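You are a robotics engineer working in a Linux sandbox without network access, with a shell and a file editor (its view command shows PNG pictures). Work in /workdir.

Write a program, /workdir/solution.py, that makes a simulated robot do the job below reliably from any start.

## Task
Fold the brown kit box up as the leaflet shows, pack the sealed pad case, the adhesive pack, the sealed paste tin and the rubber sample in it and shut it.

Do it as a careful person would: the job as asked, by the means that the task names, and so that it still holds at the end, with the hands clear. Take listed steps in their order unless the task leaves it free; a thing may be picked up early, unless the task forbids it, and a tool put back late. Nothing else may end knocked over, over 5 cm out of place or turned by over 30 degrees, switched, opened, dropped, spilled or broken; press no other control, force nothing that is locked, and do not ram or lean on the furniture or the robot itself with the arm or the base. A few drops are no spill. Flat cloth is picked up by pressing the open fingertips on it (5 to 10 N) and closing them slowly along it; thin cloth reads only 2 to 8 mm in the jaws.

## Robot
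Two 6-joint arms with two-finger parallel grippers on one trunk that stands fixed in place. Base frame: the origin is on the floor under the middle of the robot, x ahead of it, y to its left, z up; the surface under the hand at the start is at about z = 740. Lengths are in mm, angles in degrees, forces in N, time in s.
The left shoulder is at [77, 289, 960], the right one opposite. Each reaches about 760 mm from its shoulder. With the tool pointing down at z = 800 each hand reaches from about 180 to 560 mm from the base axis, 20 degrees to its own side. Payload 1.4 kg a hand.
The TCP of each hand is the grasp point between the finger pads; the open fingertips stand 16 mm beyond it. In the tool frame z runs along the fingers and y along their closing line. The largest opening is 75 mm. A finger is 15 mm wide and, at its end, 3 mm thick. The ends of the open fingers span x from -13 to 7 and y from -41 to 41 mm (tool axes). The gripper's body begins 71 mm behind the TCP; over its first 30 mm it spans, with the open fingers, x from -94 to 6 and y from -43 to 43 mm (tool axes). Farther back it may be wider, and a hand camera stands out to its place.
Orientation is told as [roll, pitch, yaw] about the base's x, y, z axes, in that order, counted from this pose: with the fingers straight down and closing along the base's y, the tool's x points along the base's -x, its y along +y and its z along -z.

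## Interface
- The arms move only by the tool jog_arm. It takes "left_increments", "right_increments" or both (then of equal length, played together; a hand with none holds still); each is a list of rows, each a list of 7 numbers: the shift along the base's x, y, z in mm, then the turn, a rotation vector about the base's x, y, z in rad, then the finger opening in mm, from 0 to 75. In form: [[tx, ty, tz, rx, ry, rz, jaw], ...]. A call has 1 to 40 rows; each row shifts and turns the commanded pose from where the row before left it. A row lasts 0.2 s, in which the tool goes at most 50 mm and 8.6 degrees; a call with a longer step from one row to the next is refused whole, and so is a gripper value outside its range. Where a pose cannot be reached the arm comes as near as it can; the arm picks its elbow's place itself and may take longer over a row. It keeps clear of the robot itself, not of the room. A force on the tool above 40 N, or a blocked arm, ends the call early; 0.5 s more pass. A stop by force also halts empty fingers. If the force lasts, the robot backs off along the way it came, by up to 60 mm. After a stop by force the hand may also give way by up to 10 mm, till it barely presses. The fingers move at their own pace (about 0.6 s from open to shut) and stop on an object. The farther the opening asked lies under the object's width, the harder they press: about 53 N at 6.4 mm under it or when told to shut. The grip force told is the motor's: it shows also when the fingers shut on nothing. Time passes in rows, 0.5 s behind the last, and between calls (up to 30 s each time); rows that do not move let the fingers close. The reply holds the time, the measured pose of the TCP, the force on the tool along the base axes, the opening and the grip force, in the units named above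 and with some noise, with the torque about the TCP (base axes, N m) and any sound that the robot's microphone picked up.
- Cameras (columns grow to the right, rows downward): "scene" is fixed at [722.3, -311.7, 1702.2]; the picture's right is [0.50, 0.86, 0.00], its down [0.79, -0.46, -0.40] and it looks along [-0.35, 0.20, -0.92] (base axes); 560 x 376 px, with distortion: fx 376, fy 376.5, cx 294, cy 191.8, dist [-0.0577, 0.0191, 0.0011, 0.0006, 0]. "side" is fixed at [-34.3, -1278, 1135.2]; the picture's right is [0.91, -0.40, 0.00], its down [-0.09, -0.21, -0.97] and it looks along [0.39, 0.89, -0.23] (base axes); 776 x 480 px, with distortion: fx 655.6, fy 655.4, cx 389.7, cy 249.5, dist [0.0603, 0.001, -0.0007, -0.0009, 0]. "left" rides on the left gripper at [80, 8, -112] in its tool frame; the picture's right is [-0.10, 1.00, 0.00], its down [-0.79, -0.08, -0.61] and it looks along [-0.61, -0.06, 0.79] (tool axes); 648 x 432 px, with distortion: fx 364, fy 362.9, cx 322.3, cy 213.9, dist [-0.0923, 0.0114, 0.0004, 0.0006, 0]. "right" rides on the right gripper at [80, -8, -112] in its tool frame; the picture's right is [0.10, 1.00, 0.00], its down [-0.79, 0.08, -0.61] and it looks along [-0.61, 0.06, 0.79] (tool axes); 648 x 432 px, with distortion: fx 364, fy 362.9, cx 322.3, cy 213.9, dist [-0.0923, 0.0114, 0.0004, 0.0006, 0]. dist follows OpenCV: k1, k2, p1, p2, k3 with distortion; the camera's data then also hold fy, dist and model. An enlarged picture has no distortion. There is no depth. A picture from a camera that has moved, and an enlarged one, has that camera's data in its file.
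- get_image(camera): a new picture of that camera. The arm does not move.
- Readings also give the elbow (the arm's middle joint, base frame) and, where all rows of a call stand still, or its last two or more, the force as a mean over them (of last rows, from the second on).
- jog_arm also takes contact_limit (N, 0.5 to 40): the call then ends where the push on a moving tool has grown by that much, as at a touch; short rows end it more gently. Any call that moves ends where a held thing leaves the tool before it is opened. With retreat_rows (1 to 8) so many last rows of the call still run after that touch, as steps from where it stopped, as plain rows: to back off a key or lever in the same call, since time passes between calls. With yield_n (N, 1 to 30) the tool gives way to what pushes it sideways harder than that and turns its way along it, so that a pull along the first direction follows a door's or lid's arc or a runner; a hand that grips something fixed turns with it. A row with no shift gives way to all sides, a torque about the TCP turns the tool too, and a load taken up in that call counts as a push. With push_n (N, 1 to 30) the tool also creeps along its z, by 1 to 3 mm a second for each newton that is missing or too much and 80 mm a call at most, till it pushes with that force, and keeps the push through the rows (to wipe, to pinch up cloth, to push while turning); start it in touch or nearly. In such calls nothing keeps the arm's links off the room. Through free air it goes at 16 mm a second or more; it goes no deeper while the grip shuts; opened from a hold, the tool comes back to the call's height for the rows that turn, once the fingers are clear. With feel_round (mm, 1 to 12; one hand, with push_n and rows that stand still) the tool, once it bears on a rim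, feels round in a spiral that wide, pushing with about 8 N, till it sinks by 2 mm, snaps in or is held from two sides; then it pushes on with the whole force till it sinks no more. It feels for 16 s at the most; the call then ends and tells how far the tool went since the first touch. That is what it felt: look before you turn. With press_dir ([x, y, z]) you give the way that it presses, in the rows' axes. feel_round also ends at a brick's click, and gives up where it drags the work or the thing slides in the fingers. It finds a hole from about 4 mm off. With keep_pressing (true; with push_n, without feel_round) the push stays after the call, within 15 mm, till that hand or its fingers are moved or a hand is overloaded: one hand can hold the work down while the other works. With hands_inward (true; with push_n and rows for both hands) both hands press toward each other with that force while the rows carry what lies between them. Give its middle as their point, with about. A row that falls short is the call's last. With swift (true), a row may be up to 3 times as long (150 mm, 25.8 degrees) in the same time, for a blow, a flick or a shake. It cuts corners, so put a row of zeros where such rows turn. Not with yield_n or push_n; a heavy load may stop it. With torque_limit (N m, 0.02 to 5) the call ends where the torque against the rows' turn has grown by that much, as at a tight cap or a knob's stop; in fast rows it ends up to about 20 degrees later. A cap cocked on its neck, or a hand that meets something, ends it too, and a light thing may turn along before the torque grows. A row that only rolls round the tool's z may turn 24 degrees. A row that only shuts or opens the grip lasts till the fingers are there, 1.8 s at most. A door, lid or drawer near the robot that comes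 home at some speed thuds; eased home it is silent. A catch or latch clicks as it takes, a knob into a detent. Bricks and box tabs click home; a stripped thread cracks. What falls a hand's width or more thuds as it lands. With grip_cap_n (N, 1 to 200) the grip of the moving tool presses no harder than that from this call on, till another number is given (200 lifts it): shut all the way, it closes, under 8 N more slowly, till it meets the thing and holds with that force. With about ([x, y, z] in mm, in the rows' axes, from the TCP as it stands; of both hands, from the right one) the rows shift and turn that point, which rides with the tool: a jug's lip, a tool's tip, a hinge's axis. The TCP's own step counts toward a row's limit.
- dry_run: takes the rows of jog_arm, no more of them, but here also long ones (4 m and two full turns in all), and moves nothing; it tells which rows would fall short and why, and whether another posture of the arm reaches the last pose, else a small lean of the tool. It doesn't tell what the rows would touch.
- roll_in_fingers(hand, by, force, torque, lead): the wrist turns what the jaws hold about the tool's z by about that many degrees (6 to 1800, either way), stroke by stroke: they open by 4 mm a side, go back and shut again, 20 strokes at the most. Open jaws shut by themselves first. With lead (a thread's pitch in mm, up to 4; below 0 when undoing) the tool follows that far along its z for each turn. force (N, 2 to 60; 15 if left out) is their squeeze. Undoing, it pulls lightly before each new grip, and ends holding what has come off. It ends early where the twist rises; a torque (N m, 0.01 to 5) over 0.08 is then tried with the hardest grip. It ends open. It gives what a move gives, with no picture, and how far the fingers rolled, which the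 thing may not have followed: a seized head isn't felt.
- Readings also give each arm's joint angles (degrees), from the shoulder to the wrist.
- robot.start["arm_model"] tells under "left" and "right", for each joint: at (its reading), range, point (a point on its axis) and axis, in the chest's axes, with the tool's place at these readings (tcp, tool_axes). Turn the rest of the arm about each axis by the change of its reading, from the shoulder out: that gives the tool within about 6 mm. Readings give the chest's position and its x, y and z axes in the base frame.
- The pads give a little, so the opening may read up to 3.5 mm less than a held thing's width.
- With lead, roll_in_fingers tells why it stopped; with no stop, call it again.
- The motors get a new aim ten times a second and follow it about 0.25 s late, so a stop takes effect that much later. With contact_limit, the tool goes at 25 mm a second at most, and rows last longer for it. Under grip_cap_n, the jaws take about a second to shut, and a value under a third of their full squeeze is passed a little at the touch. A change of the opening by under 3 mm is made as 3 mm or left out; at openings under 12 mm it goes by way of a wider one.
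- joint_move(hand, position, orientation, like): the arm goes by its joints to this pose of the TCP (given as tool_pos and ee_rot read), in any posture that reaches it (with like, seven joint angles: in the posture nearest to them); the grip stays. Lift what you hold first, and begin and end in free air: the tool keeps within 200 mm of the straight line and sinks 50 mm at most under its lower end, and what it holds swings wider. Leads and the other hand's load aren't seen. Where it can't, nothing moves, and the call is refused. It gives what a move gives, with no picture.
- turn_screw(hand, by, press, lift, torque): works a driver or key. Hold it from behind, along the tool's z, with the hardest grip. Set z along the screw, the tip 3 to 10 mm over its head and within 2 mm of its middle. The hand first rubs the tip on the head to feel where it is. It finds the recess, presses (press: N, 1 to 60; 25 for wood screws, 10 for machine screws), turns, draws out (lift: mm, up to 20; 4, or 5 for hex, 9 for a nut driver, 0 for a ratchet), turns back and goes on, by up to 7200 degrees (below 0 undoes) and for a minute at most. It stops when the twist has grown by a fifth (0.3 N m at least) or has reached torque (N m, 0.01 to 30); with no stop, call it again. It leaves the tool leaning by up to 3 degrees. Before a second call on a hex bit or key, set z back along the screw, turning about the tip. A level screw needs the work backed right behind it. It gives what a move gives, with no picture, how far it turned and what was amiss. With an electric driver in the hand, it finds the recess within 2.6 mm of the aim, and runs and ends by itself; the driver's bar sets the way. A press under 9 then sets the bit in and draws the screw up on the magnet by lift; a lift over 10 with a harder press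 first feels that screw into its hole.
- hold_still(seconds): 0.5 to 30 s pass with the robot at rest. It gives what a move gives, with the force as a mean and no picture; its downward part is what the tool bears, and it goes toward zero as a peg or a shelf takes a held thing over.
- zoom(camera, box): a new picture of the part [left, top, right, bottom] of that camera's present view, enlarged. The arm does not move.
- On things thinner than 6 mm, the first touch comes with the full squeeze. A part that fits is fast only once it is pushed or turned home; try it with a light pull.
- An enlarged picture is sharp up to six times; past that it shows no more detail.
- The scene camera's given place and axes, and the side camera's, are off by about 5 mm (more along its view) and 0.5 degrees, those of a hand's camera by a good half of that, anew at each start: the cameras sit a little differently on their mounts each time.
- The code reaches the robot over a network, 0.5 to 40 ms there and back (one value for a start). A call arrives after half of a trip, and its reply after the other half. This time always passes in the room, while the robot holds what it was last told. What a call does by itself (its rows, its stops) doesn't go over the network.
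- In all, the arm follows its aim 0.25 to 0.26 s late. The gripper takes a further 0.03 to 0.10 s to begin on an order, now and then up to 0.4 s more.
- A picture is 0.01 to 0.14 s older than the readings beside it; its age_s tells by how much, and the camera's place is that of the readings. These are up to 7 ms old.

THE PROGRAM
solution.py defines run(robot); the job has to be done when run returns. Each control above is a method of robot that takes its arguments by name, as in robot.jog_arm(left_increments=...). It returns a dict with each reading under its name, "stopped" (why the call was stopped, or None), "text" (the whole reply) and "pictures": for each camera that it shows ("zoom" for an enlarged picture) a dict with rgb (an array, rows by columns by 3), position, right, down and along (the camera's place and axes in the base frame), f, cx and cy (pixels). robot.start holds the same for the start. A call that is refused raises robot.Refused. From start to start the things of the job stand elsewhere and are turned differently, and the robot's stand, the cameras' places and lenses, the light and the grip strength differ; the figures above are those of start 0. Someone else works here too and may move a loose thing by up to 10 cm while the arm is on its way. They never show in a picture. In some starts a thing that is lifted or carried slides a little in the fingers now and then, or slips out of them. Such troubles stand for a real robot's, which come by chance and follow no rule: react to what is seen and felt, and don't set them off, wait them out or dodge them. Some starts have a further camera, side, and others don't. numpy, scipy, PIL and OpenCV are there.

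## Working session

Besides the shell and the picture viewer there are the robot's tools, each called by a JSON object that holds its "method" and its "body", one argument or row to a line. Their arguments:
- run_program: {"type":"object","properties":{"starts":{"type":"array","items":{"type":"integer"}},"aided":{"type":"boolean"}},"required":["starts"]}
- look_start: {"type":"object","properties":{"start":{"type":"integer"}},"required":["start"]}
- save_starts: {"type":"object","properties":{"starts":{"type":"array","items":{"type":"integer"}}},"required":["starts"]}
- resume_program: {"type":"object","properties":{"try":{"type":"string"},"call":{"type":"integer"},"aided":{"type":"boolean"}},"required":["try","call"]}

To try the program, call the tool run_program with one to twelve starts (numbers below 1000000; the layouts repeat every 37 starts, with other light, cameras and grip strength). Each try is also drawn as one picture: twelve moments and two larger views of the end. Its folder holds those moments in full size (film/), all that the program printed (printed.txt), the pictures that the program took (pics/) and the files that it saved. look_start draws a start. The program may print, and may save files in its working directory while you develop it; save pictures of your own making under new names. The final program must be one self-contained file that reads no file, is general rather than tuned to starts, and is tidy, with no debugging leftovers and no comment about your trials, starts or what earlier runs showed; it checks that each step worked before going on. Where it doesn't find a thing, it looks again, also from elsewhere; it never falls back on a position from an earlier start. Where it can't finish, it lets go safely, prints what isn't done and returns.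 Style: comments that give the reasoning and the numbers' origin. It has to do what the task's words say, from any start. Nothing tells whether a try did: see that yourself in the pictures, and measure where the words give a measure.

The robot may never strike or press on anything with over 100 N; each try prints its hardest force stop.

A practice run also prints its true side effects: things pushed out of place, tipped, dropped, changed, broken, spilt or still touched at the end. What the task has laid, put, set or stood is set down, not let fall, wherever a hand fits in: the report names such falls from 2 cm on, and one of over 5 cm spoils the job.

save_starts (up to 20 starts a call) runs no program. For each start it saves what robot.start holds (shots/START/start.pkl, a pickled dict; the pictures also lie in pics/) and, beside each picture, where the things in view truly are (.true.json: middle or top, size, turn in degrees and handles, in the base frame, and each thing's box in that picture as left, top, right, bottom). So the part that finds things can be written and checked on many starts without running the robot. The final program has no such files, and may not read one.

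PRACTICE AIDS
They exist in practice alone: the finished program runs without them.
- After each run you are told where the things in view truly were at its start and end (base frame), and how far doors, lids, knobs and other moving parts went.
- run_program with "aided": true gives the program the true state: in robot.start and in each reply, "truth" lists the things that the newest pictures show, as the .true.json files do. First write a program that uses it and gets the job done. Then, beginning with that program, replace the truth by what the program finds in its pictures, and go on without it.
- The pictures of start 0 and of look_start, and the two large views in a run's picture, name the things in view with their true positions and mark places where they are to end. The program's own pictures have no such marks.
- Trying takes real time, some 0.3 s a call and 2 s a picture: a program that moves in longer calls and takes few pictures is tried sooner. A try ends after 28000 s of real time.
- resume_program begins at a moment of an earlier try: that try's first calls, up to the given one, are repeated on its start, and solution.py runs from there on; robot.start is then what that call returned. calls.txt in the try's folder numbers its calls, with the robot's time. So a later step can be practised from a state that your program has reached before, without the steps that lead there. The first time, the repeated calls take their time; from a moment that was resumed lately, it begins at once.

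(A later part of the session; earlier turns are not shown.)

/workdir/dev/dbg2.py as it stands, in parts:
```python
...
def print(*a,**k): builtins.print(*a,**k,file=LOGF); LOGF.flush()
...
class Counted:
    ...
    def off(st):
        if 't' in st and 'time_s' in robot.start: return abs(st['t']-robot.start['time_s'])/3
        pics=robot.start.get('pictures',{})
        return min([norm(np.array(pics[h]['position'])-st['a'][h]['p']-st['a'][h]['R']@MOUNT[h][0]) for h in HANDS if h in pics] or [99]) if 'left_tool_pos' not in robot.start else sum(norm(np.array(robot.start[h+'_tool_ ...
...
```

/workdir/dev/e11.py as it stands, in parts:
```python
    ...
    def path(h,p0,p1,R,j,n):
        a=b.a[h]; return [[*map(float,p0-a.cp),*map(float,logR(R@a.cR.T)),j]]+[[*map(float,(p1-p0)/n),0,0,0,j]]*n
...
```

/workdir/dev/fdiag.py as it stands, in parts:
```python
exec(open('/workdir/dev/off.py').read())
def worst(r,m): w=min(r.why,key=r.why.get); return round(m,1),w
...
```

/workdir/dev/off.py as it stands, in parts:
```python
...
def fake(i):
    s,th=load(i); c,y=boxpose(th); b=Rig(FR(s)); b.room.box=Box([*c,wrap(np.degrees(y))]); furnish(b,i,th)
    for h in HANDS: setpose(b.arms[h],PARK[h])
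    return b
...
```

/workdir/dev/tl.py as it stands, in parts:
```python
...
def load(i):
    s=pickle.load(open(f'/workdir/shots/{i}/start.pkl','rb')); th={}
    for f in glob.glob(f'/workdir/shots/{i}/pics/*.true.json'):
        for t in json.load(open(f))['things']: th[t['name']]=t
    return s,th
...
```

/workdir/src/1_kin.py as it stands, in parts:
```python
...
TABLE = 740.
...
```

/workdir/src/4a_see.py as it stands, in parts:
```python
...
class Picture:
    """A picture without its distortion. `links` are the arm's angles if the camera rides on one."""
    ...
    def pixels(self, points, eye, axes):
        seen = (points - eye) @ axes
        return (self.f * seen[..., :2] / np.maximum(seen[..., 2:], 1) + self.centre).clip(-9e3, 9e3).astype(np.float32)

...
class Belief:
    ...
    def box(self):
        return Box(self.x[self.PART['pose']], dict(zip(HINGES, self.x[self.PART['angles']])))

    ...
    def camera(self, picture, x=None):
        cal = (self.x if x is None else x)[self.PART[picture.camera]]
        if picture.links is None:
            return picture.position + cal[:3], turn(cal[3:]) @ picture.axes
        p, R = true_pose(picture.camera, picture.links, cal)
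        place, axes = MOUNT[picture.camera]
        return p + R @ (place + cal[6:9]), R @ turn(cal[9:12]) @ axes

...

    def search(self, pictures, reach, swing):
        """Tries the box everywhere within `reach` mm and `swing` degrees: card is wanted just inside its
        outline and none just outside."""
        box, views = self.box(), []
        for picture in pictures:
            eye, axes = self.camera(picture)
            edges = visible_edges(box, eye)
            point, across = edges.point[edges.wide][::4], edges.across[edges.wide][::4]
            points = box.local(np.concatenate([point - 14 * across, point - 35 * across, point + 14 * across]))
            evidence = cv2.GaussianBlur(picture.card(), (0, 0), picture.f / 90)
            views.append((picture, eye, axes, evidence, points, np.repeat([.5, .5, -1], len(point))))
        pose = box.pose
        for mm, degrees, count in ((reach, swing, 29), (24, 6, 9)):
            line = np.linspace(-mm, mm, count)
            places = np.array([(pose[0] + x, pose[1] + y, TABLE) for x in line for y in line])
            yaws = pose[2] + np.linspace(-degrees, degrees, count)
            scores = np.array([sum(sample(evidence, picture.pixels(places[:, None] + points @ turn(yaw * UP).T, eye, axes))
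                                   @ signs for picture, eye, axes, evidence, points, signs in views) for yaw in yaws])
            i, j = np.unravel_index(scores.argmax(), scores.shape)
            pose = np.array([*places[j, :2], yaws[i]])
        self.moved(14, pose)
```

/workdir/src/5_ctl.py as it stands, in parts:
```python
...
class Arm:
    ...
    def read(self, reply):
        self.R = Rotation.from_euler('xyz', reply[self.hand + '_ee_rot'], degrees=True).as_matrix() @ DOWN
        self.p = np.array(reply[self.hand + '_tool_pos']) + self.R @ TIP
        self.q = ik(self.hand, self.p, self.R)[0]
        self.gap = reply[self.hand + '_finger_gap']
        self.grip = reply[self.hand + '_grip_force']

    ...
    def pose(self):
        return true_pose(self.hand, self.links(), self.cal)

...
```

View /tmp/m.png

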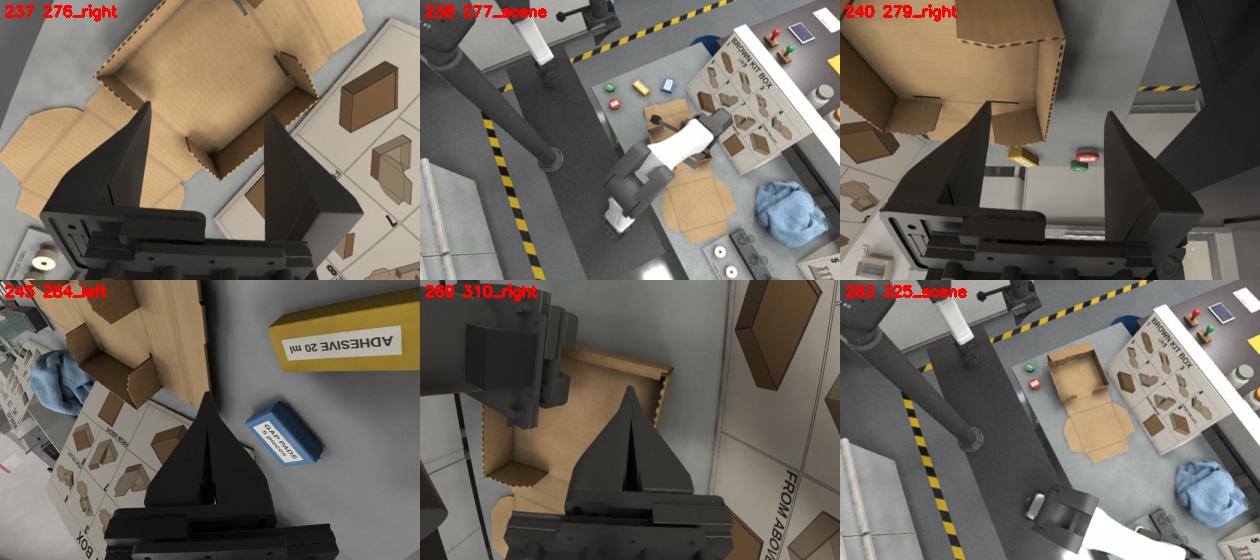

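```bash
cd /workdir; python3 - <<'P'
import glob,re
for d in sorted(glob.glob('runs/*_start*'),key=lambda d:int(d.split('/')[1].split('_')[0])):
    n=int(d.split('/')[1].split('_')[0])
    if n<88: continue
    try: T=open(d+'/log.txt').read()
    except: continue
    for m in list(re.finditer(r'^roll_front (.*?) n\d+ (\[.*?\])(.*?)^(?:.*?)=> (\S+) d (.*?) t',T,re.S|re.M))[:2]:
        body=m.group(0)
        tail=re.findall(r'([lr]\d+) (-?\d+,-?\d+,-?\d+)|(click)',body)
        s=' '.join(c or a+':'+b.split(',',1)[1] for a,b,c in tail)
        i=s.rfind('r75')
        print(d[5:].replace('start',''),m.group(1).split(') (')[-1][:-1].replace(' ',''),m.group(2).split()[1] if m.group(2).split()[0]=='[' else m.group(2).split()[0][1:],s[i+4:][:125],'=>',m.group(4),m.group(5))
P
```

```text
092_16 60,10,10,-90,18 440. 49,39 => 52,49,39 -3 -3 -1
092_16 74,10,20,-90,18 439. 49,46 => 52,49,46 0 10 -2
092_33 74,20,20,-90,18 373. 20,60 => 52,20,60 -3 -3 1
092_33 74,10,10,-90,18 375. 20,60 => 47,20,60 0 3 -2
092_5 74,20,20,-90,18 383. 14,1 => 8,14,1 3 -8 1
092_5 74,20,20,-90,18 387. 45,-0 => 52,45,-0 -3 -4 1
092_10 74,10,10,-90,18 405. 21,61 => 52,21,61 -1 -5 1
092_10 74,10,20,-90,18 405. 21,61 => 51,21,61 -3 7 -3
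092_21 74,10,20,-90,18 423. 19,61 => 52,19,61 1 -8 2
092_21 74,0,10,-90,18 427. 19,61 => 52,19,61 -3 6 -2
096_16 74,0,20,90,18 458. 71,108 => 90,71,108 21 -7 -2
096_16 60,0,20,90,18 481. 43,64 => 48,43,64 -9 -4 5
096_5 74,10,10,-90,18 399. 18,1 => 16,18,1 2 -2 -1
096_5 74,10,10,-90,18 401. 71,109 r0:71,109 r0:72,108 click click l10:89,91 l13:90,90 l35:90,89 r0:90,89 l35:90,89 => 90,90,89 2 -1 0
096_33 74,10,20,-90,18 415. 16,1 r2:16,1 r2:16,1 l0:16,1 l0:17,1 l0:17,1 l0:40,12 l0:38,9 l0:31,6 l15:26,4 l36:26,4 l39:39,9 l34:66,12 l51:69,11 l51:69,1 => 90,72,108 2 -9 -1
096_21 74,10,10,-90,18 406. 70,110 r0:70,110 r0:71,109 click click l10:83,97 l13:84,96 l35:84,95 r0:84,95 l35:84,95 => 90,84,95 2 0 -1
096_10 74,10,20,-90,18 416. 5,17 => 5,5,17 4 -9 -1
096_10 74,10,20,-90,18 418. 49,59 => 52,49,59 0 1 0
098_33 74,10,20,-90,18 408. 18,0 r2:18,0 r2:18,0 l0:18,0 l0:18,0 l0:36,8 l0:36,8 l0:32,6 l0:32,6 l16:28,4 l36:27,4 l39:42,9 l33:67,12 l51:70,11 l51:70,12 => 90,71,110 2 -8 -2
098_33 74,10,20,-90,18 407. 42,64 => 52,42,64 -1 3 -1
098_0 74,10,10,-90,18 416. 56,34 => 52,56,34 11 -9 -1
098_0 74,10,10,-90,18 424. 56,34 r2:56,34 r2:56,34 l75:56,34 l75:56,34 l75:56,34 l50:56,34 l45:79,52 l36:85,61 l25:93,67 l12:70,104 l9:70,110 r2:70,110  => 90,88,92 10 1 -1
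098_1 60,10,20,-90,18 469. 57,34 => 52,57,34 7 -9 -1
098_1 74,0,20,-90,18 473. 71,110 => 90,78,103 38 13 2
098_21 74,10,20,-90,18 409. 71,109 r0:72,108 r0:72,108 click click l10:91,89 l13:91,89 l35:91,89 r0:91,88 l35:91,88 => 90,91,88 3 -7 -2
098_4 74,10,20,-90,18 392. :15,1 r2:15,1 r2:15,1 l0:15,1 l0:16,1 l0:16,1 l0:39,12 l0:36,9 l0:30,6 l16:26,5 l36:26,4 l39:35,8 l32:58,9 l50:66,11 l50:66,1 => 90,82,97 7 1 -1
098_17 60,0,10,-90,18 469. 57,33 => 51,57,33 8 -14 -2
098_17 60,0,10,-90,18 479. 57,33 r2:57,33 r2:57,33 l75:57,33 l75:57,33 l75:57,33 l50:56,33 l48:82,48 l35:92,54 l24:96,62 l15:74,96 l9:71,109 r2:71,109 r => 90,86,94 5 -3 -1
101_67 60,0,10,-90,18 459. 76,104 r0:76,104 l74:76,103 l74:76,103 r0:76,103 r0:76,103 => 90,76,103 14 -6 0
101_67 60,0,10,-90,18 456. 82,99 r0:82,99 r0:82,99 r0:82,99 l10:88,93 l13:88,91 l35:89,90 r0:89,90 l35:89,90 => 90,89,90 1 -3 -1
101_55 74,10,20,-90,18 412. 15,1 => 1,15,1 6 -11 -1
101_55 74,10,20,-90,18 418. 72,109 r0:72,109 r0:72,109 r0:72,109 click click l10:84,97 l13:84,95 l35:84,95 r0:84,95 l35:84,95 => 90,84,95 2 -5 -3
101_72 74,10,10,-90,18 451. 72,108 r0:72,108 r0:73,107 r0:74,107 click click l10:95,85 l13:95,85 l35:95,85 r0:95,85 l35:95,85 => 90,95,85 -2 -8 -1
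101_54 60,0,10,-90,18 464. 16,1 => 0,16,1 8 -8 -1
101_54 60,0,10,-90,18 473. 73,107 r0:73,107 r0:73,107 r0:74,106 click click l10:91,89 l13:91,88 l35:91,88 r0:91,88 l35:91,88 => 90,91,88 8 -7 -2
101_37 74,10,10,-90,18 409. 73,107 r0:73,107 r0:73,107 r0:74,107 click click l9:88,92 l13:89,90 l35:89,90 r0:89,90 l35:89,90 => 90,89,90 4 -6 -4
101_38 74,0,20,-90,18 468. 15,1 => 1,15,1 6 -6 0
101_38 74,0,20,-90,18 476. 15,1 => 0,15,1 7 -5 -1
102_76 74,10,20,-90,18 396. 73,107 r0:73,107 r0:73,107 r0:74,106 click click l10:87,93 l13:87,92 l35:88,91 r0:88,91 l35:88,91 => 90,88,91 12 -1 -1
102_93 74,0,20,-90,18 431. 51,59 => 53,51,59 3 0 -1
102_93 74,10,20,-90,18 435. 71,109 r0:71,109 r0:71,109 r0:72,109 click click l10:88,93 l13:88,91 l34:89,91 r0:89,90 l34:89,90 => 90,89,90 -1 4 -1
102_77 74,10,20,-90,18 399. 69,111 r0:69,111 r0:69,111 r0:70,110 click click l10:89,92 l13:89,90 l35:89,90 r0:89,90 l35:89,90 => 90,89,90 7 -4 -1
102_110 74,10,10,-90,18 386. 73,108 r0:73,107 r0:73,107 r0:74,106 click click l10:87,93 l13:88,91 l35:89,90 r0:90,90 l35:90,90 => 90,90,90 4 -2 0
102_110 74,10,20,-90,18 393. 90,90 r2:90,90 r2:90,90 l75:90,90 l75:89,90 l75:89,90 l27:88,92 l8:91,89 l8:92,89 l8:92,89 r2:92,89 r74:92,89 r74:92,89 r0:92 => 90,93,86 2 -8 -1
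102_99 74,0,20,-90,18 473. 16,3 r2:16,3 r2:16,3 l0:16,3 l0:16,3 l0:31,10 l0:34,10 l0:26,7 l0:26,7 l15:26,7 l36:30,8 l39:48,13 l33:73,14 l52:82,11 l46:96 => 52,55,45 11 0 0
102_99 74,0,20,-90,18 484. 75,105 r0:75,105 r0:75,105 r0:75,105 click click l10:88,93 l13:88,91 l35:88,91 r0:89,91 l35:89,91 => 90,89,91 10 0 0
102_82 60,20,20,-90,18 393. 70,110 r0:70,110 r0:70,110 r0:70,110 l10:70,109 l13:70,109 l35:70,108 r0:55,96 l35:54,96 => 52,40,65 43 207 2
102_82 74,10,20,-90,18 396. 68,112 r0:68,112 r0:68,112 r0:68,112 l10:70,108 l13:70,109 l35:70,108 r0:55,94 l35:52,94 => 50,39,66 24 148 -3
102_81 74,10,20,-90,18 419. 81,100 r0:81,100 r0:81,100 r0:81,99 l10:91,89 l13:92,88 l35:92,87 r0:92,87 l35:92,87 => 90,92,87 9 -4 -1
102_81 60,10,20,-90,18 429. 93,88 r0:93,88 r0:93,88 r0:93,88 l10:95,86 l13:95,85 l35:95,85 r0:94,85 l35:94,85 => 90,94,85 0 -2 -2
102_96 74,10,20,-90,18 415. 71,109 r0:71,109 r0:71,109 r0:72,108 click click l10:88,92 l13:88,91 l35:89,90 r0:89,90 l35:89,90 => 90,89,90 3 -1 0
102_38 74,0,20,-90,18 465. 72,108 r0:72,108 r0:72,108 r0:73,108 click click l10:86,94 l13:87,92 l35:88,91 r0:88,91 l35:88,91 => 90,88,91 3 -3 -1
102_87 60,0,0,-90,18 413. 55,47 => 51,55,47 7 -4 0
102_87 60,0,0,-90,18 418. 80,100 r0:80,100 r0:80,100 r0:81,100 l9:91,90 l13:91,88 l35:91,88 r0:91,88 l35:91,88 => 90,91,88 4 -2 -1
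102_80 74,10,20,-90,18 406. 76,104 r0:76,104 r0:76,104 r0:77,103 click click l10:89,92 l13:90,90 l35:90,89 r0:90,89 l35:90,89 => 90,90,89 7 1 0
```

```bash
cd /workdir; grep -n "shift" runs/102_start85/log.txt runs/102_start93/log.txt | cut -c1-260 | head -5; python3 - <<'P'
import glob,cv2,numpy as np,os
ims=[]
for s in (85,93):
    fs=sorted(glob.glob(f'runs/102_start{s}/pics/*_scene.png'),key=lambda f:int(os.path.basename(f).split('_')[0]))
    print([os.path.basename(f) for f in fs[:8]])
    row=[]
    for f in fs[1:4]:
        im=cv2.imread(f)[60:330,110:440]; im=cv2.resize(im,None,fx=1.4,fy=1.4); cv2.putText(im,os.path.basename(f),(4,16),0,.5,(0,0,255),2); row.append(im)
    while len(row)<3: row.append(row[0]*0)
    ims.append(np.hstack(row))
cv2.imwrite('/tmp/m.png',np.vstack(ims))
P
cat dev/furn.py
```

```text
runs/102_start85/log.txt:8:shift [ 409. -187.    0.] ('near', 0, 1, 0) | 73/0/75 2/52/90 2/52/88 2/52/95 2/52/96 75/0/69 75/0/69 => 69 d 38 -52 9 t208
runs/102_start85/log.txt:13:shift [ 444. -187.    0.] ('near', 0, 1, 0) | 75/0/69 2/52/90 5/52/97 5/52/98 5/52/98 75/0/75 75/0/75 => 75 d 35 23 7 t262
runs/102_start93/log.txt:10:shift [ 487. -246.    0.] ('near', 0, 1, 0) | 75/0/75 2/59/90 2/59/89 3/59/96 4/59/97 75/0/76 75/0/75 => 75 d 54 -61 0 t245
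runs/102_start93/log.txt:11:  ! 156 shift right: r 2 (right): the arm was blocked; the commanded pose is now the meas
runs/102_start93/log.txt:13:shift [ 507. -246.    0.] ('near', 0, 1, 0) | 75/0/75 2/59/89 4/59/101 2/59/99 2/59/98 75/0/76 75/0/76 => 76 d -48 42 23 t272
['000_scene.png', '037_scene.png', '153_scene.png', '154_scene.png', '187_scene.png']
['000_scene.png', '037_scene.png', '175_scene.png', '193_scene.png', '325_scene.png', '357_scene.png', '395_scene.png', '440_scene.png']

def furnish(b,i,th,G=globals()):
    x,y=b.room.box.pose[:2]; e,k=pickle.load(open('/workdir/dev/bench.pkl','rb'))[i]; e=e if i==31 else k-347
    b.room.bench=G['Bench'](x+e,x+e+347,y-350,y+230)
    for n in G['KINDS']:
        T=th.get(n) or th.get('sealed '+n)
        if T: b.room.things[n]=G['Thing'](n,[*T['centre'][:2],T['yaw']])
    for t in b.room.things.values():
        behind=t.rim()[t.rim()[:,0]>b.room.bench.back-5,1].min(initial=np.inf); b.room.bench=b.room.bench._replace(end=np.clip(behind-15,b.room.bench.right+510,b.room.bench.end))
```

View /tmp/m.png

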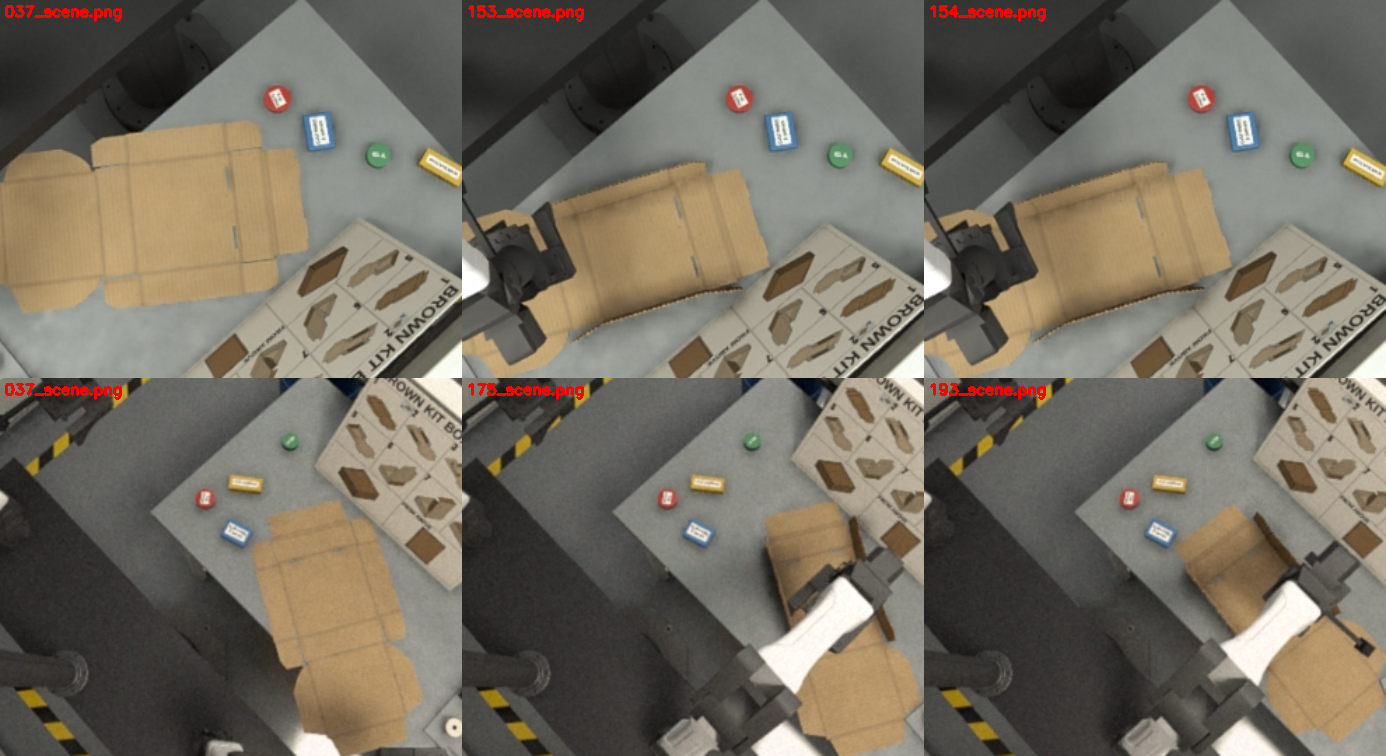

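```bash
cd /workdir; cat dev/tl.py; ls shots | wc -l; python3 - <<'P'
import json,glob
for i in (11,19):
    seen={}
    for f in glob.glob(f'shots/{i}/*.true.json')+glob.glob(f'shots/{i}/pics/*.true.json'):
        j=json.load(open(f)); L=j if isinstance(j,list) else j.get('things',j)
        for t in L: seen[t['name']]=t
    for n,t in seen.items():
        if 'now' not in t: print(i,n,{k:v for k,v in t.items() if k in('centre','size','yaw','top')})
P
```

```text
import pickle,json,glob,numpy as np,cv2,sys
sys.path.insert(0,'/workdir/dev')
def load(i):
    s=pickle.load(open(f'/workdir/shots/{i}/start.pkl','rb')); th={}
    for f in glob.glob(f'/workdir/shots/{i}/pics/*.true.json'):
        for t in json.load(open(f))['things']: th[t['name']]=t
    return s,th
def boxpose(th):
    b=th['brown kit box']; c=np.array(b['centre'][:2])
    d=np.array(th['brown kit box wall top']['centre'][:2])-np.array(th['brown kit box back wall']['centre'][:2])
    return c,np.arctan2(d[1],d[0])-np.pi/2
37
11 brown kit box {'centre': [403.0, -174.0, 741.0], 'size': [183.0, 173.0, 3.0], 'yaw': 145.0}
11 sealed pad case {'centre': [450.0, 86.0, 749.0], 'size': [62.0, 46.0, 18.0], 'yaw': 147.0}
11 brown kit box inside {'top': [402.0, -175.0, 743.0], 'size': [156.0, 136.0], 'yaw': 145.0}
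11 adhesive pack {'centre': [633.0, 199.0, 750.0], 'size': [75.0, 32.0, 20.0], 'yaw': -162.0}
11 sealed paste tin {'centre': [363.0, 70.0, 749.0], 'size': [46.0, 46.0, 19.0], 'yaw': 165.0}
11 rubber sample {'centre': [547.0, 133.0, 749.0], 'size': [40.0, 40.0, 18.0], 'yaw': 40.0}
19 brown kit box {'centre': [460.0, -237.0, 741.0], 'size': [183.0, 173.0, 3.0], 'yaw': 150.0}
19 sealed pad case {'centre': [405.0, -2.0, 749.0], 'size': [62.0, 46.0, 18.0], 'yaw': -73.0}
19 brown kit box inside {'top': [459.0, -239.0, 743.0], 'size': [156.0, 136.0], 'yaw': 150.0}
19 adhesive pack {'centre': [502.0, 68.0, 750.0], 'size': [75.0, 32.0, 20.0], 'yaw': 128.0}
19 sealed paste tin {'centre': [411.0, 107.0, 749.0], 'size': [46.0, 46.0, 19.0], 'yaw': 39.0}
19 rubber sample {'centre': [654.0, 72.0, 749.0], 'size': [40.0, 40.0, 18.0], 'yaw': -179.0}
```

```bash
cd /workdir; sed -n 1,75p src/4a_see.py; cat > /tmp/o.py <<'P'
exec(open('/workdir/dev/off.py').read())
import sys
ims=[]
for i in map(int,sys.argv[1:]):
    b=fake(i); pic=Picture('scene',b.robot.start['pictures']['scene']); eye,axes=b.belief.camera(pic)
    xs=np.arange(760,160,-2.); ys=np.arange(0,-860,-2.)
    P=np.stack(np.broadcast_arrays(xs[:,None],ys,TABLE),-1); q=pic.pixels(P,eye,axes).astype(np.float32)
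    im=cv2.remap((np.exp(pic.logs)-12).clip(0,255).astype(np.uint8)[...,::-1].copy(),q[...,0],q[...,1],cv2.INTER_LINEAR)
    B=b.room.bench; cv2.line(im,(int(-B.right/2),0),(int(-B.right/2),300),(0,0,255),1); cv2.line(im,(0,int((760-B.edge)/2)),(430,int((760-B.edge)/2)),(0,255,0),1)
    cv2.putText(im,'%d %s'%(i,b.room.box.pose.round()),(4,16),0,.5,(0,0,255),2); ims.append(im)
while len(ims)%3: ims.append(ims[0]*0)
cv2.imwrite('/tmp/m.png',np.vstack([np.hstack(ims[i:i+3]) for i in range(0,len(ims),3)]))
P
python3 /tmp/o.py 11 19 0 1 2 3 4 5 6 7 8 9
```

```text
# ---------------------------------------------------------------- seeing the box

# A hand camera's place (from the tip) and axes in the tool frame, from the task's figures.
MOUNT = {'left': (np.array([80, 8, -128.]), turn(np.degrees([-.4964, -.5474, 1.6015]))),
         'right': (np.array([80, -8, -128.]), turn(np.degrees([-.5333, -.4837, 1.4155])))}
CARD_TAN = .42    # card is this much redder than the grey bench, as log(R/B), under any colour cast


class Picture:
    """A picture without its distortion. `links` are the arm's angles if the camera rides on one."""

    def __init__(self, camera, data):
        self.camera, self.links = camera, None
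        self.position = np.array(data['position'], float)
        self.axes = Rotation.from_matrix(np.stack([data['right'], data['down'], data['along']], 1)).as_matrix()
        self.f, self.centre = .94 * data['f'], np.array([data['cx'], data['cy']])
        lens, ideal = (np.array([[fx, 0, data['cx']], [0, fy, data['cy']], [0, 0, 1.]])
                       for fx, fy in ((data['f'], data.get('fy', data['f'])), (self.f, self.f)))
        height, width = data['rgb'].shape[:2]
        x, y = cv2.initUndistortRectifyMap(lens, np.array(data.get('dist', [0.] * 5), float), None, ideal,
                                           (width, height), cv2.CV_32FC1)
        rgb = cv2.remap(data['rgb'].astype(np.float32), x, y, cv2.INTER_LINEAR, borderMode=cv2.BORDER_REPLICATE)
        self.logs = np.log(cv2.GaussianBlur(rgb, (0, 0), .8) + 12)
        self.tan, self.light = self.logs[..., 0] - self.logs[..., 2], self.logs.mean(-1)
        self.free = ((x > 1) & (y > 1) & (x < width - 2) & (y < height - 2)).astype(np.float32)

    def card(self):
        """1 where the picture has the card's colour, -1 where it has not, 0 where it is blanked out."""
        bright = (self.light > np.log(80)) & (self.free > 0)
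        grey = np.percentile(self.tan[bright], 25) if bright.any() else 0.
        return (2. * (np.abs(self.tan - grey - CARD_TAN) < .2) - 1).astype(np.float32) * self.free

    def pixels(self, points, eye, axes):
        seen = (points - eye) @ axes
        return (self.f * seen[..., :2] / np.maximum(seen[..., 2:], 1) + self.centre).clip(-9e3, 9e3).astype(np.float32)

    def hide(self, balls, radii, eye, axes):
        """Blanks out what these balls cover."""
        depth = (balls - eye) @ axes[:, 2]
        for pixel, radius, z, reach in zip(self.pixels(balls, eye, axes), radii, depth, norm(balls - eye)):
            if z > radius + 12 and reach < 1.7 * z:
                cv2.circle(self.free, tuple(int(c) for c in pixel), int(self.f * radius * reach / z ** 2), 0, -1)


def sample(image, pixels):
    return cv2.remap(image, pixels[..., 0], pixels[..., 1], cv2.INTER_LINEAR)


def make_marks():
    """Points every 6 mm along the panels' outlines: their panel, place and outward normal when flat."""
    marks = []
    for index, panel in enumerate(PANELS.values()):
        for a, b in zip(panel.outline, np.roll(panel.outline, -1, 0)):
            count = int(norm(b - a) / 6)
            normal = np.array([b[1] - a[1], a[0] - b[0]]) / norm(b - a)
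            marks += [(index, *(a + (b - a) * (i + .5) / count), 0, *normal, 0) for i in range(count)]
    marks = np.array(marks)
    return marks[:, 0].astype(int), marks[:, 1:4], marks[:, 4:]


def carries(hinge, name):
    return name is not None and (name == hinge or carries(hinge, PANELS[name].parent))


MARK_PANEL, MARK_PLACE, MARK_NORMAL = make_marks()
CARRIES = np.array([[carries(hinge, name) for hinge in HINGES] for name in PANELS])
Edges = namedtuple('Edges', 'panel point across wide outline slope')


def visible_edges(box, eye):
    """The card's edges as seen from `eye`. `across` leads off the panel in the picture. An `outline` edge
    has the bench behind it, a `wide` one more than a slit of it; the others have more card behind them.
    `slope` is the shift along `across` for a shift or turn of the camera and a turn of each crease."""
```

View /tmp/m.png

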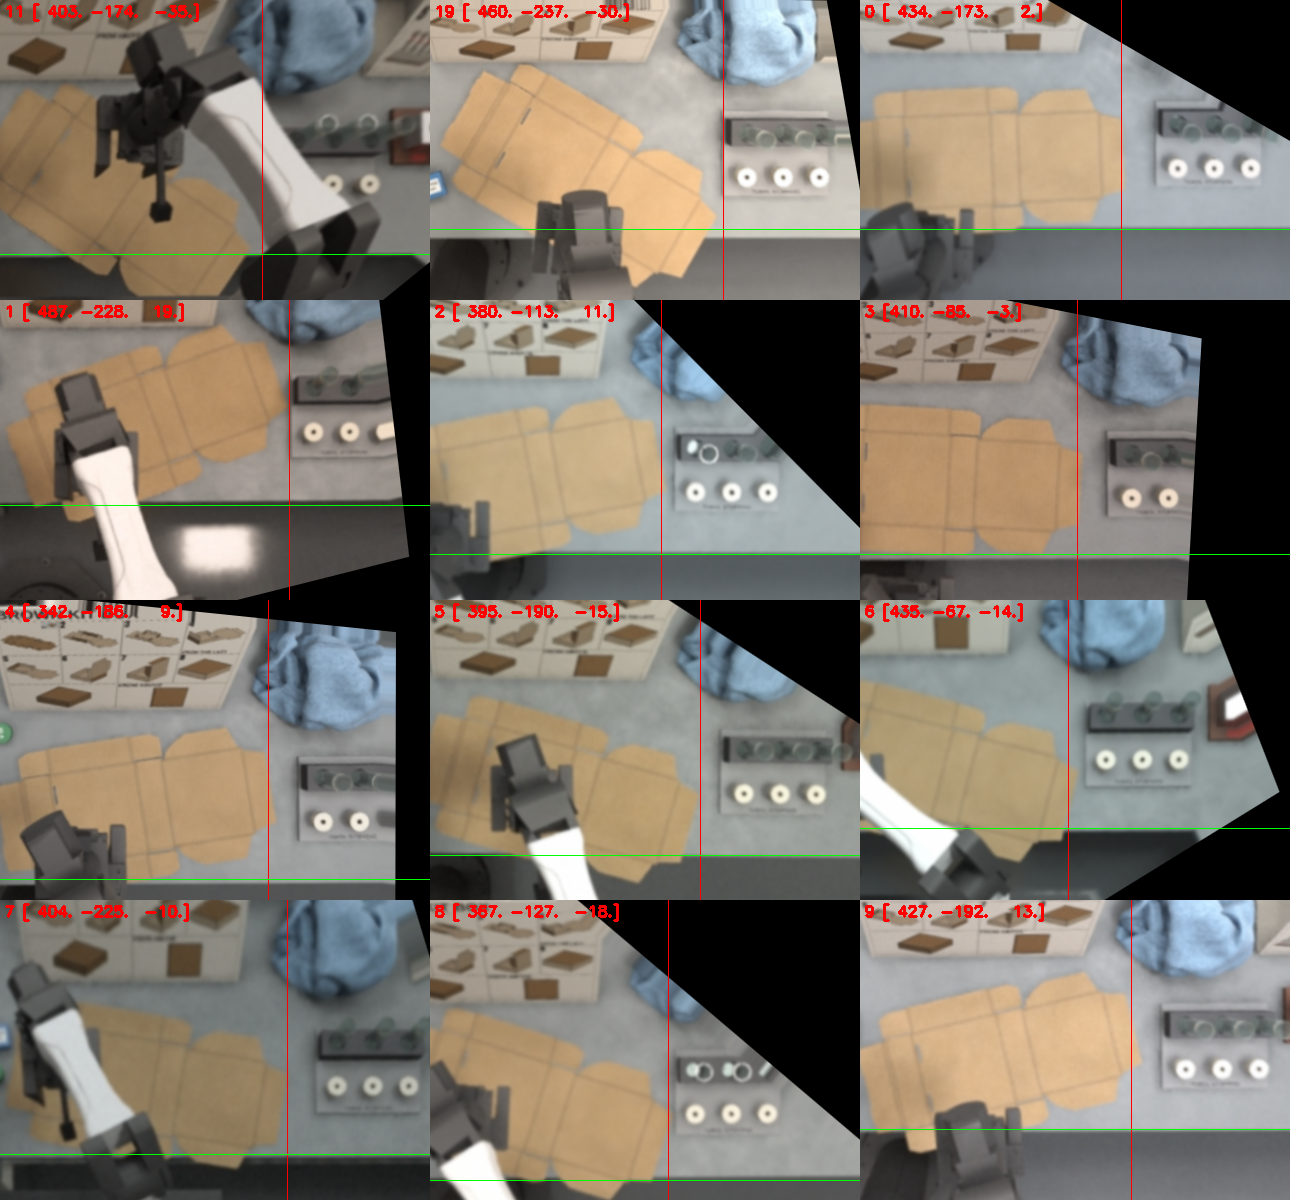

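```bash
cd /workdir; grep -n "bench\.\(right\|end\)\|slide_way\|\.places()" src/*.py dev/dry.py | cut -c1-170; cat src/9c_pack.py
```

```text
src/3_plan.py:121:        leaflet = np.max([(self.bench.back - x) * cos(12) + z * sin(12), z - 330, y - self.bench.end], 0)
src/3_plan.py:122:        rack = np.maximum(y - self.bench.right, z - 135)
src/3_plan.py:168:            return min(apart[np.abs(apart[:, 0] - x) < 10, 1].min(initial=np.inf) - 5, self.bench.right + 500)
src/3_plan.py:178:            right = self.bench.right - 10 - rim[:, 1].min()
src/6_job.py:69:            room.bench = room.bench._replace(end=np.clip(behind - 15, room.bench.right + 510, room.bench.end))
src/7_pinch.py:251:def slide_way(box, goal):
src/7_pinch.py:263:                   for i, box in enumerate(slide_way(room.box, goal)))
src/7_pinch.py:283:                for box in slide_way(room.box, goal)[1:]:
src/7_pinch.py:309:        for cost, pose in sorted(room.places(), key=lambda place: place[0]):
src/9c_pack.py:95:             for y in np.arange(room.bench.right + 680, box.pose[1] + 150, -35)]
src/9c_pack.py:291:                   room.bench.right + 690 - swept[..., 1].max(), room.margin('left', draw_keys(thing, *draw), (), need, room.parked('right')))


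# ---------------------------------------------------------------- packing

# Wings, flap and back ears come down along the walls; this much of the floor (least and most u, v) stays free.
FREE = np.array([[-84, -81], [84, 72]])
CELLS = (40, -40), (-40, -40), (40, 29), (-40, 29)    # the hardest to reach first
SQUEEZE = 10.    # holds many times a thing's weight, and spares a light carton
CARRY = 95.    # the walls are 56 mm high, the moving arm may dip by 15 mm, and a thing may slide in the fingers
TILTS = 15, 25, 5, 35, -10, 42, -22, 48


def room_inside(box, thing):
    rim = box.local(thing.rim())[:, :2]
    return min((rim - FREE[0]).min(), (FREE[1] - rim).min())


def round_thing(thing, azimuth, tilt, jaw, up=0.):
    """The fingertips low on either side of a thing. The hand tilts only about the fingers' closing line."""
    R = tool(azimuth, tilt, azimuth)
    height = thing.middle[2] - thing.size[2] / 2 + 4 + 6 * abs(sin(tilt)) + up
    return Key((thing.middle + 5 * R[:, 2]) * [1, 1, 0] + height * UP, R, jaw)


def pick_keys(thing, azimuth, tilt, width):
    wide = min(75, width + 26)
    over = round_thing(thing, azimuth, tilt, 75, 20)
    return [over._replace(p=over.p - 60 * over.R[:, 2])] + [round_thing(thing, azimuth, tilt, jaw, up) for jaw, up in
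                                                            ((wide, 26), (wide, 0), (width, 0), (width, CARRY))]


def put_keys(thing, azimuth, tilt, width):
    """High over its place, below the brim, nearly down, pressed down, let go, and away."""
    keys = [round_thing(thing, azimuth, tilt, width + wider, up) for wider, up in ((0, CARRY), (0, 34), (0, 10), (0, -1), (10, 0), (10, CARRY))]
    keys[3] = keys[3]._replace(wrench=wrench_at(-2 * UP))
    return keys


def ways_round(hand, thing):
    """(cost, azimuth of the hand, the thing's turn in it, its width between the fingers). The shutting
    fingers turn a square thing that they meet a little askew."""
    ahead, (length, width, _) = azimuth_of(hand, thing.middle), thing.size
    if KINDS[thing.name].round:
        return [(abs(spin) / 45, ahead + spin, 0, width) for spin in (0, 30, -30, 60, -60, 90, -90, 110, -110)]
    ways = [(thing.pose[2] - twist + skew, twist, length if twist % 180 else width, skew)
            for twist in (0, 90, 180, 270) for skew in (0, 12, -12, 24, -24)]
    return [(abs(wrap(azimuth - ahead)) / 45 + abs(skew) / 4 + 2 * (across > 50), azimuth, twist, across) for azimuth, twist, across, skew in ways
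            if abs(wrap(azimuth - ahead)) < 115 and across + abs(skew) / 3 < 65]


def grips_on(thing):
    return [(cost + abs(tilt - 15) / 12 + 2 * (hand == 'right'), (hand, tilt, *grip))
            for hand in HANDS for tilt in TILTS for cost, *grip in ways_round(hand, thing)]


def plan_pick(room, box, floor, name):
    """Whether a hand gets round this thing with the box there."""
    def margin_of(way, need):
        hand, tilt, azimuth, _, width = way
        return without.margin(hand, pick_keys(thing, azimuth, tilt, width), (), need, room.parked(OTHER[hand]), box)

    without, thing = copy(room), room.things[name]
    without.things = {other.name: other for other in room.outside() if other is not thing}
    return room.best(grips_on(thing), margin_of, floor)


def plan_put(room, box, hand, name, tilt, twist, width, spots):
    """The best of these (cost, x, y, height) for setting a thing down, as (thing there, azimuth)."""
    def margin_of(put, need):
        thing = put[0]
        margin = min([other.distance(thing.rim()).min() - 3 for other in room.things.values()] + [np.inf])
        if thing.packed:
            margin = min(margin, room_inside(box, thing) - 3)
        return margin if margin < need else min(margin, room.margin(hand, put_keys(*put, tilt, width), (), need, room.parked(OTHER[hand]), box))

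    options = []
    for cost, *place, foot in spots:
        ahead = azimuth_of(hand, np.array([*place, foot]))
        for azimuth in box.pose[2] + np.arange(0, 360, 22.5):
            spin = abs(wrap(azimuth - ahead))
            if spin < (115 if foot > TABLE else 25):
                options.append((cost + spin / 60, (Thing(name, [*place, azimuth + twist], foot), azimuth)))
    return room.best(options, margin_of)


def free_cells(room, box):
    cells = [box.point(*cell, CARD) for cell in CELLS]
    return [(2 * i, *cell) for i, cell in enumerate(cells) if all(norm((thing.middle - cell)[:2]) > 38 for thing in room.things.values())]


def free_spots(room, box):
    """Places near the left arm and clear of everything, at which to take a thing anew. The bench ends 700 mm
    to the left of the rack."""
    spots = [np.array([x, y, TABLE]) for x in np.arange(room.bench.edge + 50, room.bench.back - 50, 40)
             for y in np.arange(room.bench.right + 680, box.pose[1] + 150, -35)]
    return [(abs(norm((spot - shoulder('left'))[:2]) - 440) / 30, *spot) for spot in spots
            if all(thing.distance(spot) > 50 for thing in room.things.values())]


def plan_carry(room, thing, spots):
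    """The best (hand, tilt, width, azimuth at the thing, thing at its goal, azimuth there)."""
    def margin_of(way, need):
        hand, tilt, azimuth, twist, width = way
        pick = pick_keys(thing, azimuth, tilt, width)
        margin = room.margin(hand, pick, (), need, room.parked(OTHER[hand]))
        if margin < need:
            return margin
        if (hand, tilt, twist) not in puts:
            puts[hand, tilt, twist] = plan_put(room, room.box, hand, thing.name, tilt, twist, width, spots)
        put, score = puts[hand, tilt, twist]
        if put is None:
            return -np.inf
        return min(margin, 8 + score / 2 - 4, room.margin(hand, [pick[-1], put_keys(*put, tilt, width)[0]], (), need, room.parked(OTHER[hand])))

    puts = {}
    way = room.best(grips_on(thing), margin_of)[0]
    if way is not None:
        hand, tilt, azimuth, twist, width = way
        return hand, tilt, width, azimuth, *puts[hand, tilt, twist][0]
    return None


def plan_cells(room, box, floor, name):
    """Whether the left hand gets at every free cell."""
    def score_of(cell):
        return max(plan_put(room, box, 'left', 'paste tin', tilt, 0, 46, [(0, *cell[1:])])[1] - abs(tilt - 15) / 12 for tilt in (15, 30))

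    score = 8.
    for cell in free_cells(room, box):
        score = min(score, score_of(cell))
        if score <= floor:
            return None, floor
    return True, score


def view_of(rig, thing):
    """A hand and a pose from which its camera sees the whole thing, over the walls if it is in the box."""
    room, box, views = rig.room, rig.room.box, []
    rim = np.r_[thing.rim(1), thing.rim(-.5)]
    for hand in HANDS:
        arm, (place, axes) = rig.arms[hand], MOUNT[hand]
        for dx, dy, z, spin, tilt, side in room.random.uniform([-200, -150, 70, -110, 0, 0], [100, 150, 240, 110, 40, 360], (700, 6)):
            p = thing.middle + [dx, dy, z]
            key = Key(p, tool(azimuth_of(hand, p) + spin, tilt, side), 75)
            eye = key.p + key.R @ place
            if in_sight((np.r_[rim, 1.6 * rim - .6 * thing.middle] - eye) @ key.R @ axes).all():
                at_brim = box.local(rim + (eye - rim) * ((TABLE + 56 - rim[:, 2:]) / (eye[2] - rim[:, 2:])))
                hidden = (np.abs(at_brim[:, :2] + [0, 3]) > [88, 80]).any(1).mean() * thing.packed
                q, slack = link_angles(hand, key.p, key.R, arm.cal)
                if slack > 25 and (q > Q_LOW + 8).all() and (q < Q_HIGH - 8).all():
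                    views.append((norm(eye - thing.middle) + 2000 * hidden + np.abs(q - arm.goal).max() + 60 * (hand == 'right'), hand, key))
    for _, hand, key in sorted(views, key=lambda view: view[0]):
        if room.margin(hand, [key], need=10, other=room.parked(OTHER[hand])) > 10:
            return hand, key
    return None, None


def locate(rig, name):
    """Looks where the thing should be, then with the scene camera, then all over the box and the bench.
    If nothing there has its shape, it may have toppled, and its colour has to do."""
    def seen_at(thing, leeway):
        hand, key = view_of(rig, thing)
        if key is None:
            return False
        rig.park(OTHER[hand])
        rig.travel(hand, key, 1)
        picture = rig.picture(hand)
        if thing.packed:
            find_box(rig, hand, picture)
        return spot(rig, picture, [name], leeway)

    room = rig.room
    for leeway in (1, 4):
        if name in room.things and seen_at(room.things[name], leeway):
            return room.things[name]
        for hand in HANDS:
            rig.park(hand)
        picture = rig.picture('scene')
        rig.look('scene', picture)
        if name in spot(rig, picture):
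            seen_at(room.things[name], 1)
            return room.things[name]
        places = [Thing(name, [*room.box.point(*cell, 0)[:2], 0], FLOOR) for cell in CELLS]
        places += [Thing(name, [room.bench.edge + x, room.box.pose[1] + y, 0]) for y in (170, 320, 470) for x in (70, 220, 370)]
        if any(seen_at(place, leeway) for place in places):
            return room.things[name]
    raise Trouble(f'the {name} is not to be seen')


def find_box(rig, hand, picture):
    """From close by, a hand's camera may not see enough of the outline."""
    rig.belief.moved(3)
    if not (rig.look(hand, picture) or rig.look('scene')):
        raise Stopped('the box is not to be seen')


def hold_on(rig, hand, key, *pace, **settings):
    """A move with the fingers shut on a thing, which has to be there at its end."""
    rig.move(hand, [key._replace(jaw=0)], *pace, **settings)
    if not rig.arms[hand].carries():
        raise Stopped('nothing is in the fingers')


def put_down(rig, hand, keys):
    """Lets go only of a thing that stands in its place; one that lands on something on the way is lifted again."""
    arm = rig.arms[hand]
    hold_on(rig, hand, keys[0], 16)
    for key in keys[1:3]:
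        hold_on(rig, hand, key, 8, rest=1)
        if arm.pose()[0][2] > key.p[2] + 12:
            hold_on(rig, hand, keys[0])
            raise Stopped('something is in the way')
    rig.settle(hand, 1.5)
    hold_on(rig, hand, keys[3], 3, rest=2)
    arm.jaw = keys[4].jaw
    rig.move(hand, keys[4:5], rest=3)
    rig.move(hand, keys[5:], 10)


def give_up(rig, hand, keys):
    """Takes what the hand still holds back to where it came from, or else lowers it until it stands."""
    arm = rig.arms[hand]
    with suppress(Stopped):
        if arm.carries():
            p, R = arm.key()[:2]
            hold_on(rig, hand, Key(np.r_[p[:2], keys[0].p[2]], R, 0))
            put_down(rig, hand, keys)
            return
    with suppress(Stopped):
        if arm.carries():
            p, R = arm.key()[:2]
            hold_on(rig, hand, Key(np.r_[p[:2], TABLE + 8], R, 0), 5, contact_limit=15)
    rig.escape(hand, keys[-1].jaw)


def carry(rig, thing, sure, hand, tilt, width, azimuth, goal, goal_azimuth):
    """Takes the thing and sets it down at its goal. Returns where it should be now. A wall may hide it from
    the hand that comes for it, which goes on only if it is `sure` of the place."""
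    room, arm, planned = rig.room, rig.arms[hand], rig.room.box
    rig.park(OTHER[hand])
    room.things[thing.name] = thing
    rig.travel(hand, pick_keys(thing, azimuth, tilt, width)[0], 1)
    if not spot(rig, rig.picture(hand), [thing.name]) and not sure:
        return thing
    seen = room.things.pop(thing.name)
    twist = 0 if KINDS[thing.name].round else wrap(2 * (seen.pose[2] - thing.pose[2])) / 2
    if norm(seen.middle - thing.middle) > 15 or abs(twist) > 12:
        return seen
    pick = pick_keys(seen, azimuth + twist, tilt, width)
    try:
        rig.move(hand, pick[1:2], 16, rest=1)
        rig.move(hand, pick[2:3], 8, rest=1)
        rig.settle(hand)
        arm.jaw = 0
        hold_on(rig, hand, pick[3], rest=6, grip_cap_n=SQUEEZE)
        if arm.gap > width + 5:
            arm.jaw = 75
            raise Stopped(f'the {thing.name} lies askew in the fingers')
        hold_on(rig, hand, pick[4], rest=1)
        hold_on(rig, hand, put_keys(goal, goal_azimuth, tilt, width)[0], 16, rest=1)
        if goal.packed:
            find_box(rig, hand, rig.picture(hand))
            if norm(room.box.local(goal.middle) - planned.local(goal.middle)) > 15:
                raise Stopped('the box has moved')
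            goal = goal.riding(planned, room.box)
        put_down(rig, hand, put_keys(goal, goal_azimuth, tilt, width))
        return goal
    except Stopped as stop:
        print('Backing off.', stop)
        room.unrest += 1
        held, below = arm.carries(), arm.pose()[0]
        give_up(rig, hand, put_keys(seen, azimuth + twist, tilt, width))
        return seen if held else Thing(thing.name, [*below[:2], seen.pose[2]])


def draw_keys(thing, tilt, way):
    """The fingertips press on a thing's top and draw it along the bench. They go toward its near end, but
    stay 5 mm behind the middle of its width, or it would tip over."""
    azimuth, (length, width, height), heading = azimuth_of('left', thing.middle), thing.size, way / norm(way)
    R, pull = tool(azimuth, tilt, azimuth), wrench_at(2 * heading - 5 * UP)
    p = thing.middle + thing.axes @ [cos(azimuth - thing.pose[2]) * (width - length) / 2, 0, height / 2] - 5 * heading - 6 * R[:, 0]
    return [Key(p - 70 * R[:, 2], R, 6), Key(p + 8 * UP, R, 6), Key(p, R, 6, wrench_at(-5 * UP)), Key(p, R, 6, pull),
            Key(p + way, R, 6, pull), Key(p + way + 8 * UP, R, 6), Key(p + way + 60 * UP, R, 6)]


def plan_draw(room, thing):
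    def margin_of(draw, need):
        swept = thing.rim() + np.linspace(.2, 1, 5)[:, None, None] * draw[1]
        gaps = [other.distance(swept) for other in room.things.values()] + list(room.box.distances(swept).values())
        return min(np.min(gaps) - 3, 3 * (np.min(gaps, 0)[-1].min() - 20), swept[..., 0].min() - room.bench.edge - 20,
                   room.bench.right + 690 - swept[..., 1].max(), room.margin('left', draw_keys(thing, *draw), (), need, room.parked('right')))

    ways = [length * np.array([*heading, 0]) for heading in COMPASS for length in (50, 80, 110, 140)]
    return room.best([(abs(norm((thing.middle + way - shoulder('left'))[:2]) - 460) / 20 + tilt / 20, (tilt, way))
                      for tilt in (15, 30, 42, 50, 56) for way in ways if way[0] < 1], margin_of)[0]


def draw_near(rig, thing, draw):
    """For a thing that lies too far off, or too close to something else, for the fingers to get round it."""
    room = rig.room
    rig.park('right')
    rig.travel('left', draw_keys(thing, *draw)[0], 1)
    spot(rig, rig.picture('left'), [thing.name])
    seen = room.things.get(thing.name, thing)
    if norm(seen.middle - thing.middle) > 15:
        return seen
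    keys = draw_keys(seen, *draw)
    rig.move('left', keys[1:2], rest=1)
    rig.settle('left')
    rig.move('left', keys[2:], 5)
    return Thing(thing.name, seen.pose + draw[1])


def put_aside(rig):
    """Carries one of the things that lie closest to the blank farther off."""
    room = rig.room
    for name in [thing.name for thing in sorted(room.outside(), key=lambda thing: thing.middle[1])]:
        thing = locate(rig, name)
        del room.things[name]
        plan = plan_carry(room, thing, [spot for spot in free_spots(room, room.box) if spot[2] > thing.middle[1] + 40])
        room.things[name] = carry(rig, thing, True, *plan) if plan else thing
        if plan:
            return


def pack_thing(rig, name):
    """Straight into the box if that can be done, with the box slid nearer if need be. Else the thing is first
    carried or drawn to a better place, or the box is slid out of the hand's way."""
    room, before, slid = rig.room, np.zeros(3), False
    for _ in range(10):
        thing = locate(rig, name)
        if thing.packed and room_inside(room.box, thing) > 0:
            return
        del room.things[name]
        plan = plan_carry(room, thing, free_cells(room, room.box))
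        if plan is None and slid and not thing.packed:
            plan = plan_carry(room, thing, free_spots(room, room.box))
        draw = plan_draw(room, thing) if plan is None and slid else None
        room.things[name] = thing
        if plan:
            room.things[name], slid = carry(rig, thing, norm(thing.middle - before) < 8, *plan), False
        elif thing.packed:    # too close to a wall for the fingers; the lid may yet push it aside
            return
        elif draw:
            room.things[name] = draw_near(rig, thing, draw)
        else:
            with suppress(NoRoom):
                make_room(rig, plan_pick if slid else plan_cells, name, good=-12 if slid else -1)
            slid = True
        before = thing.middle
    raise Trouble(f'the {name} does not get into the box')


def pack(rig):
    spot(rig, rig.picture('scene'), [name for name in KINDS if name not in rig.room.things])
    with suppress(NoRoom):
        make_room(rig, plan_cells, 'packing')
    for name in KINDS:
        pack_thing(rig, name)
```

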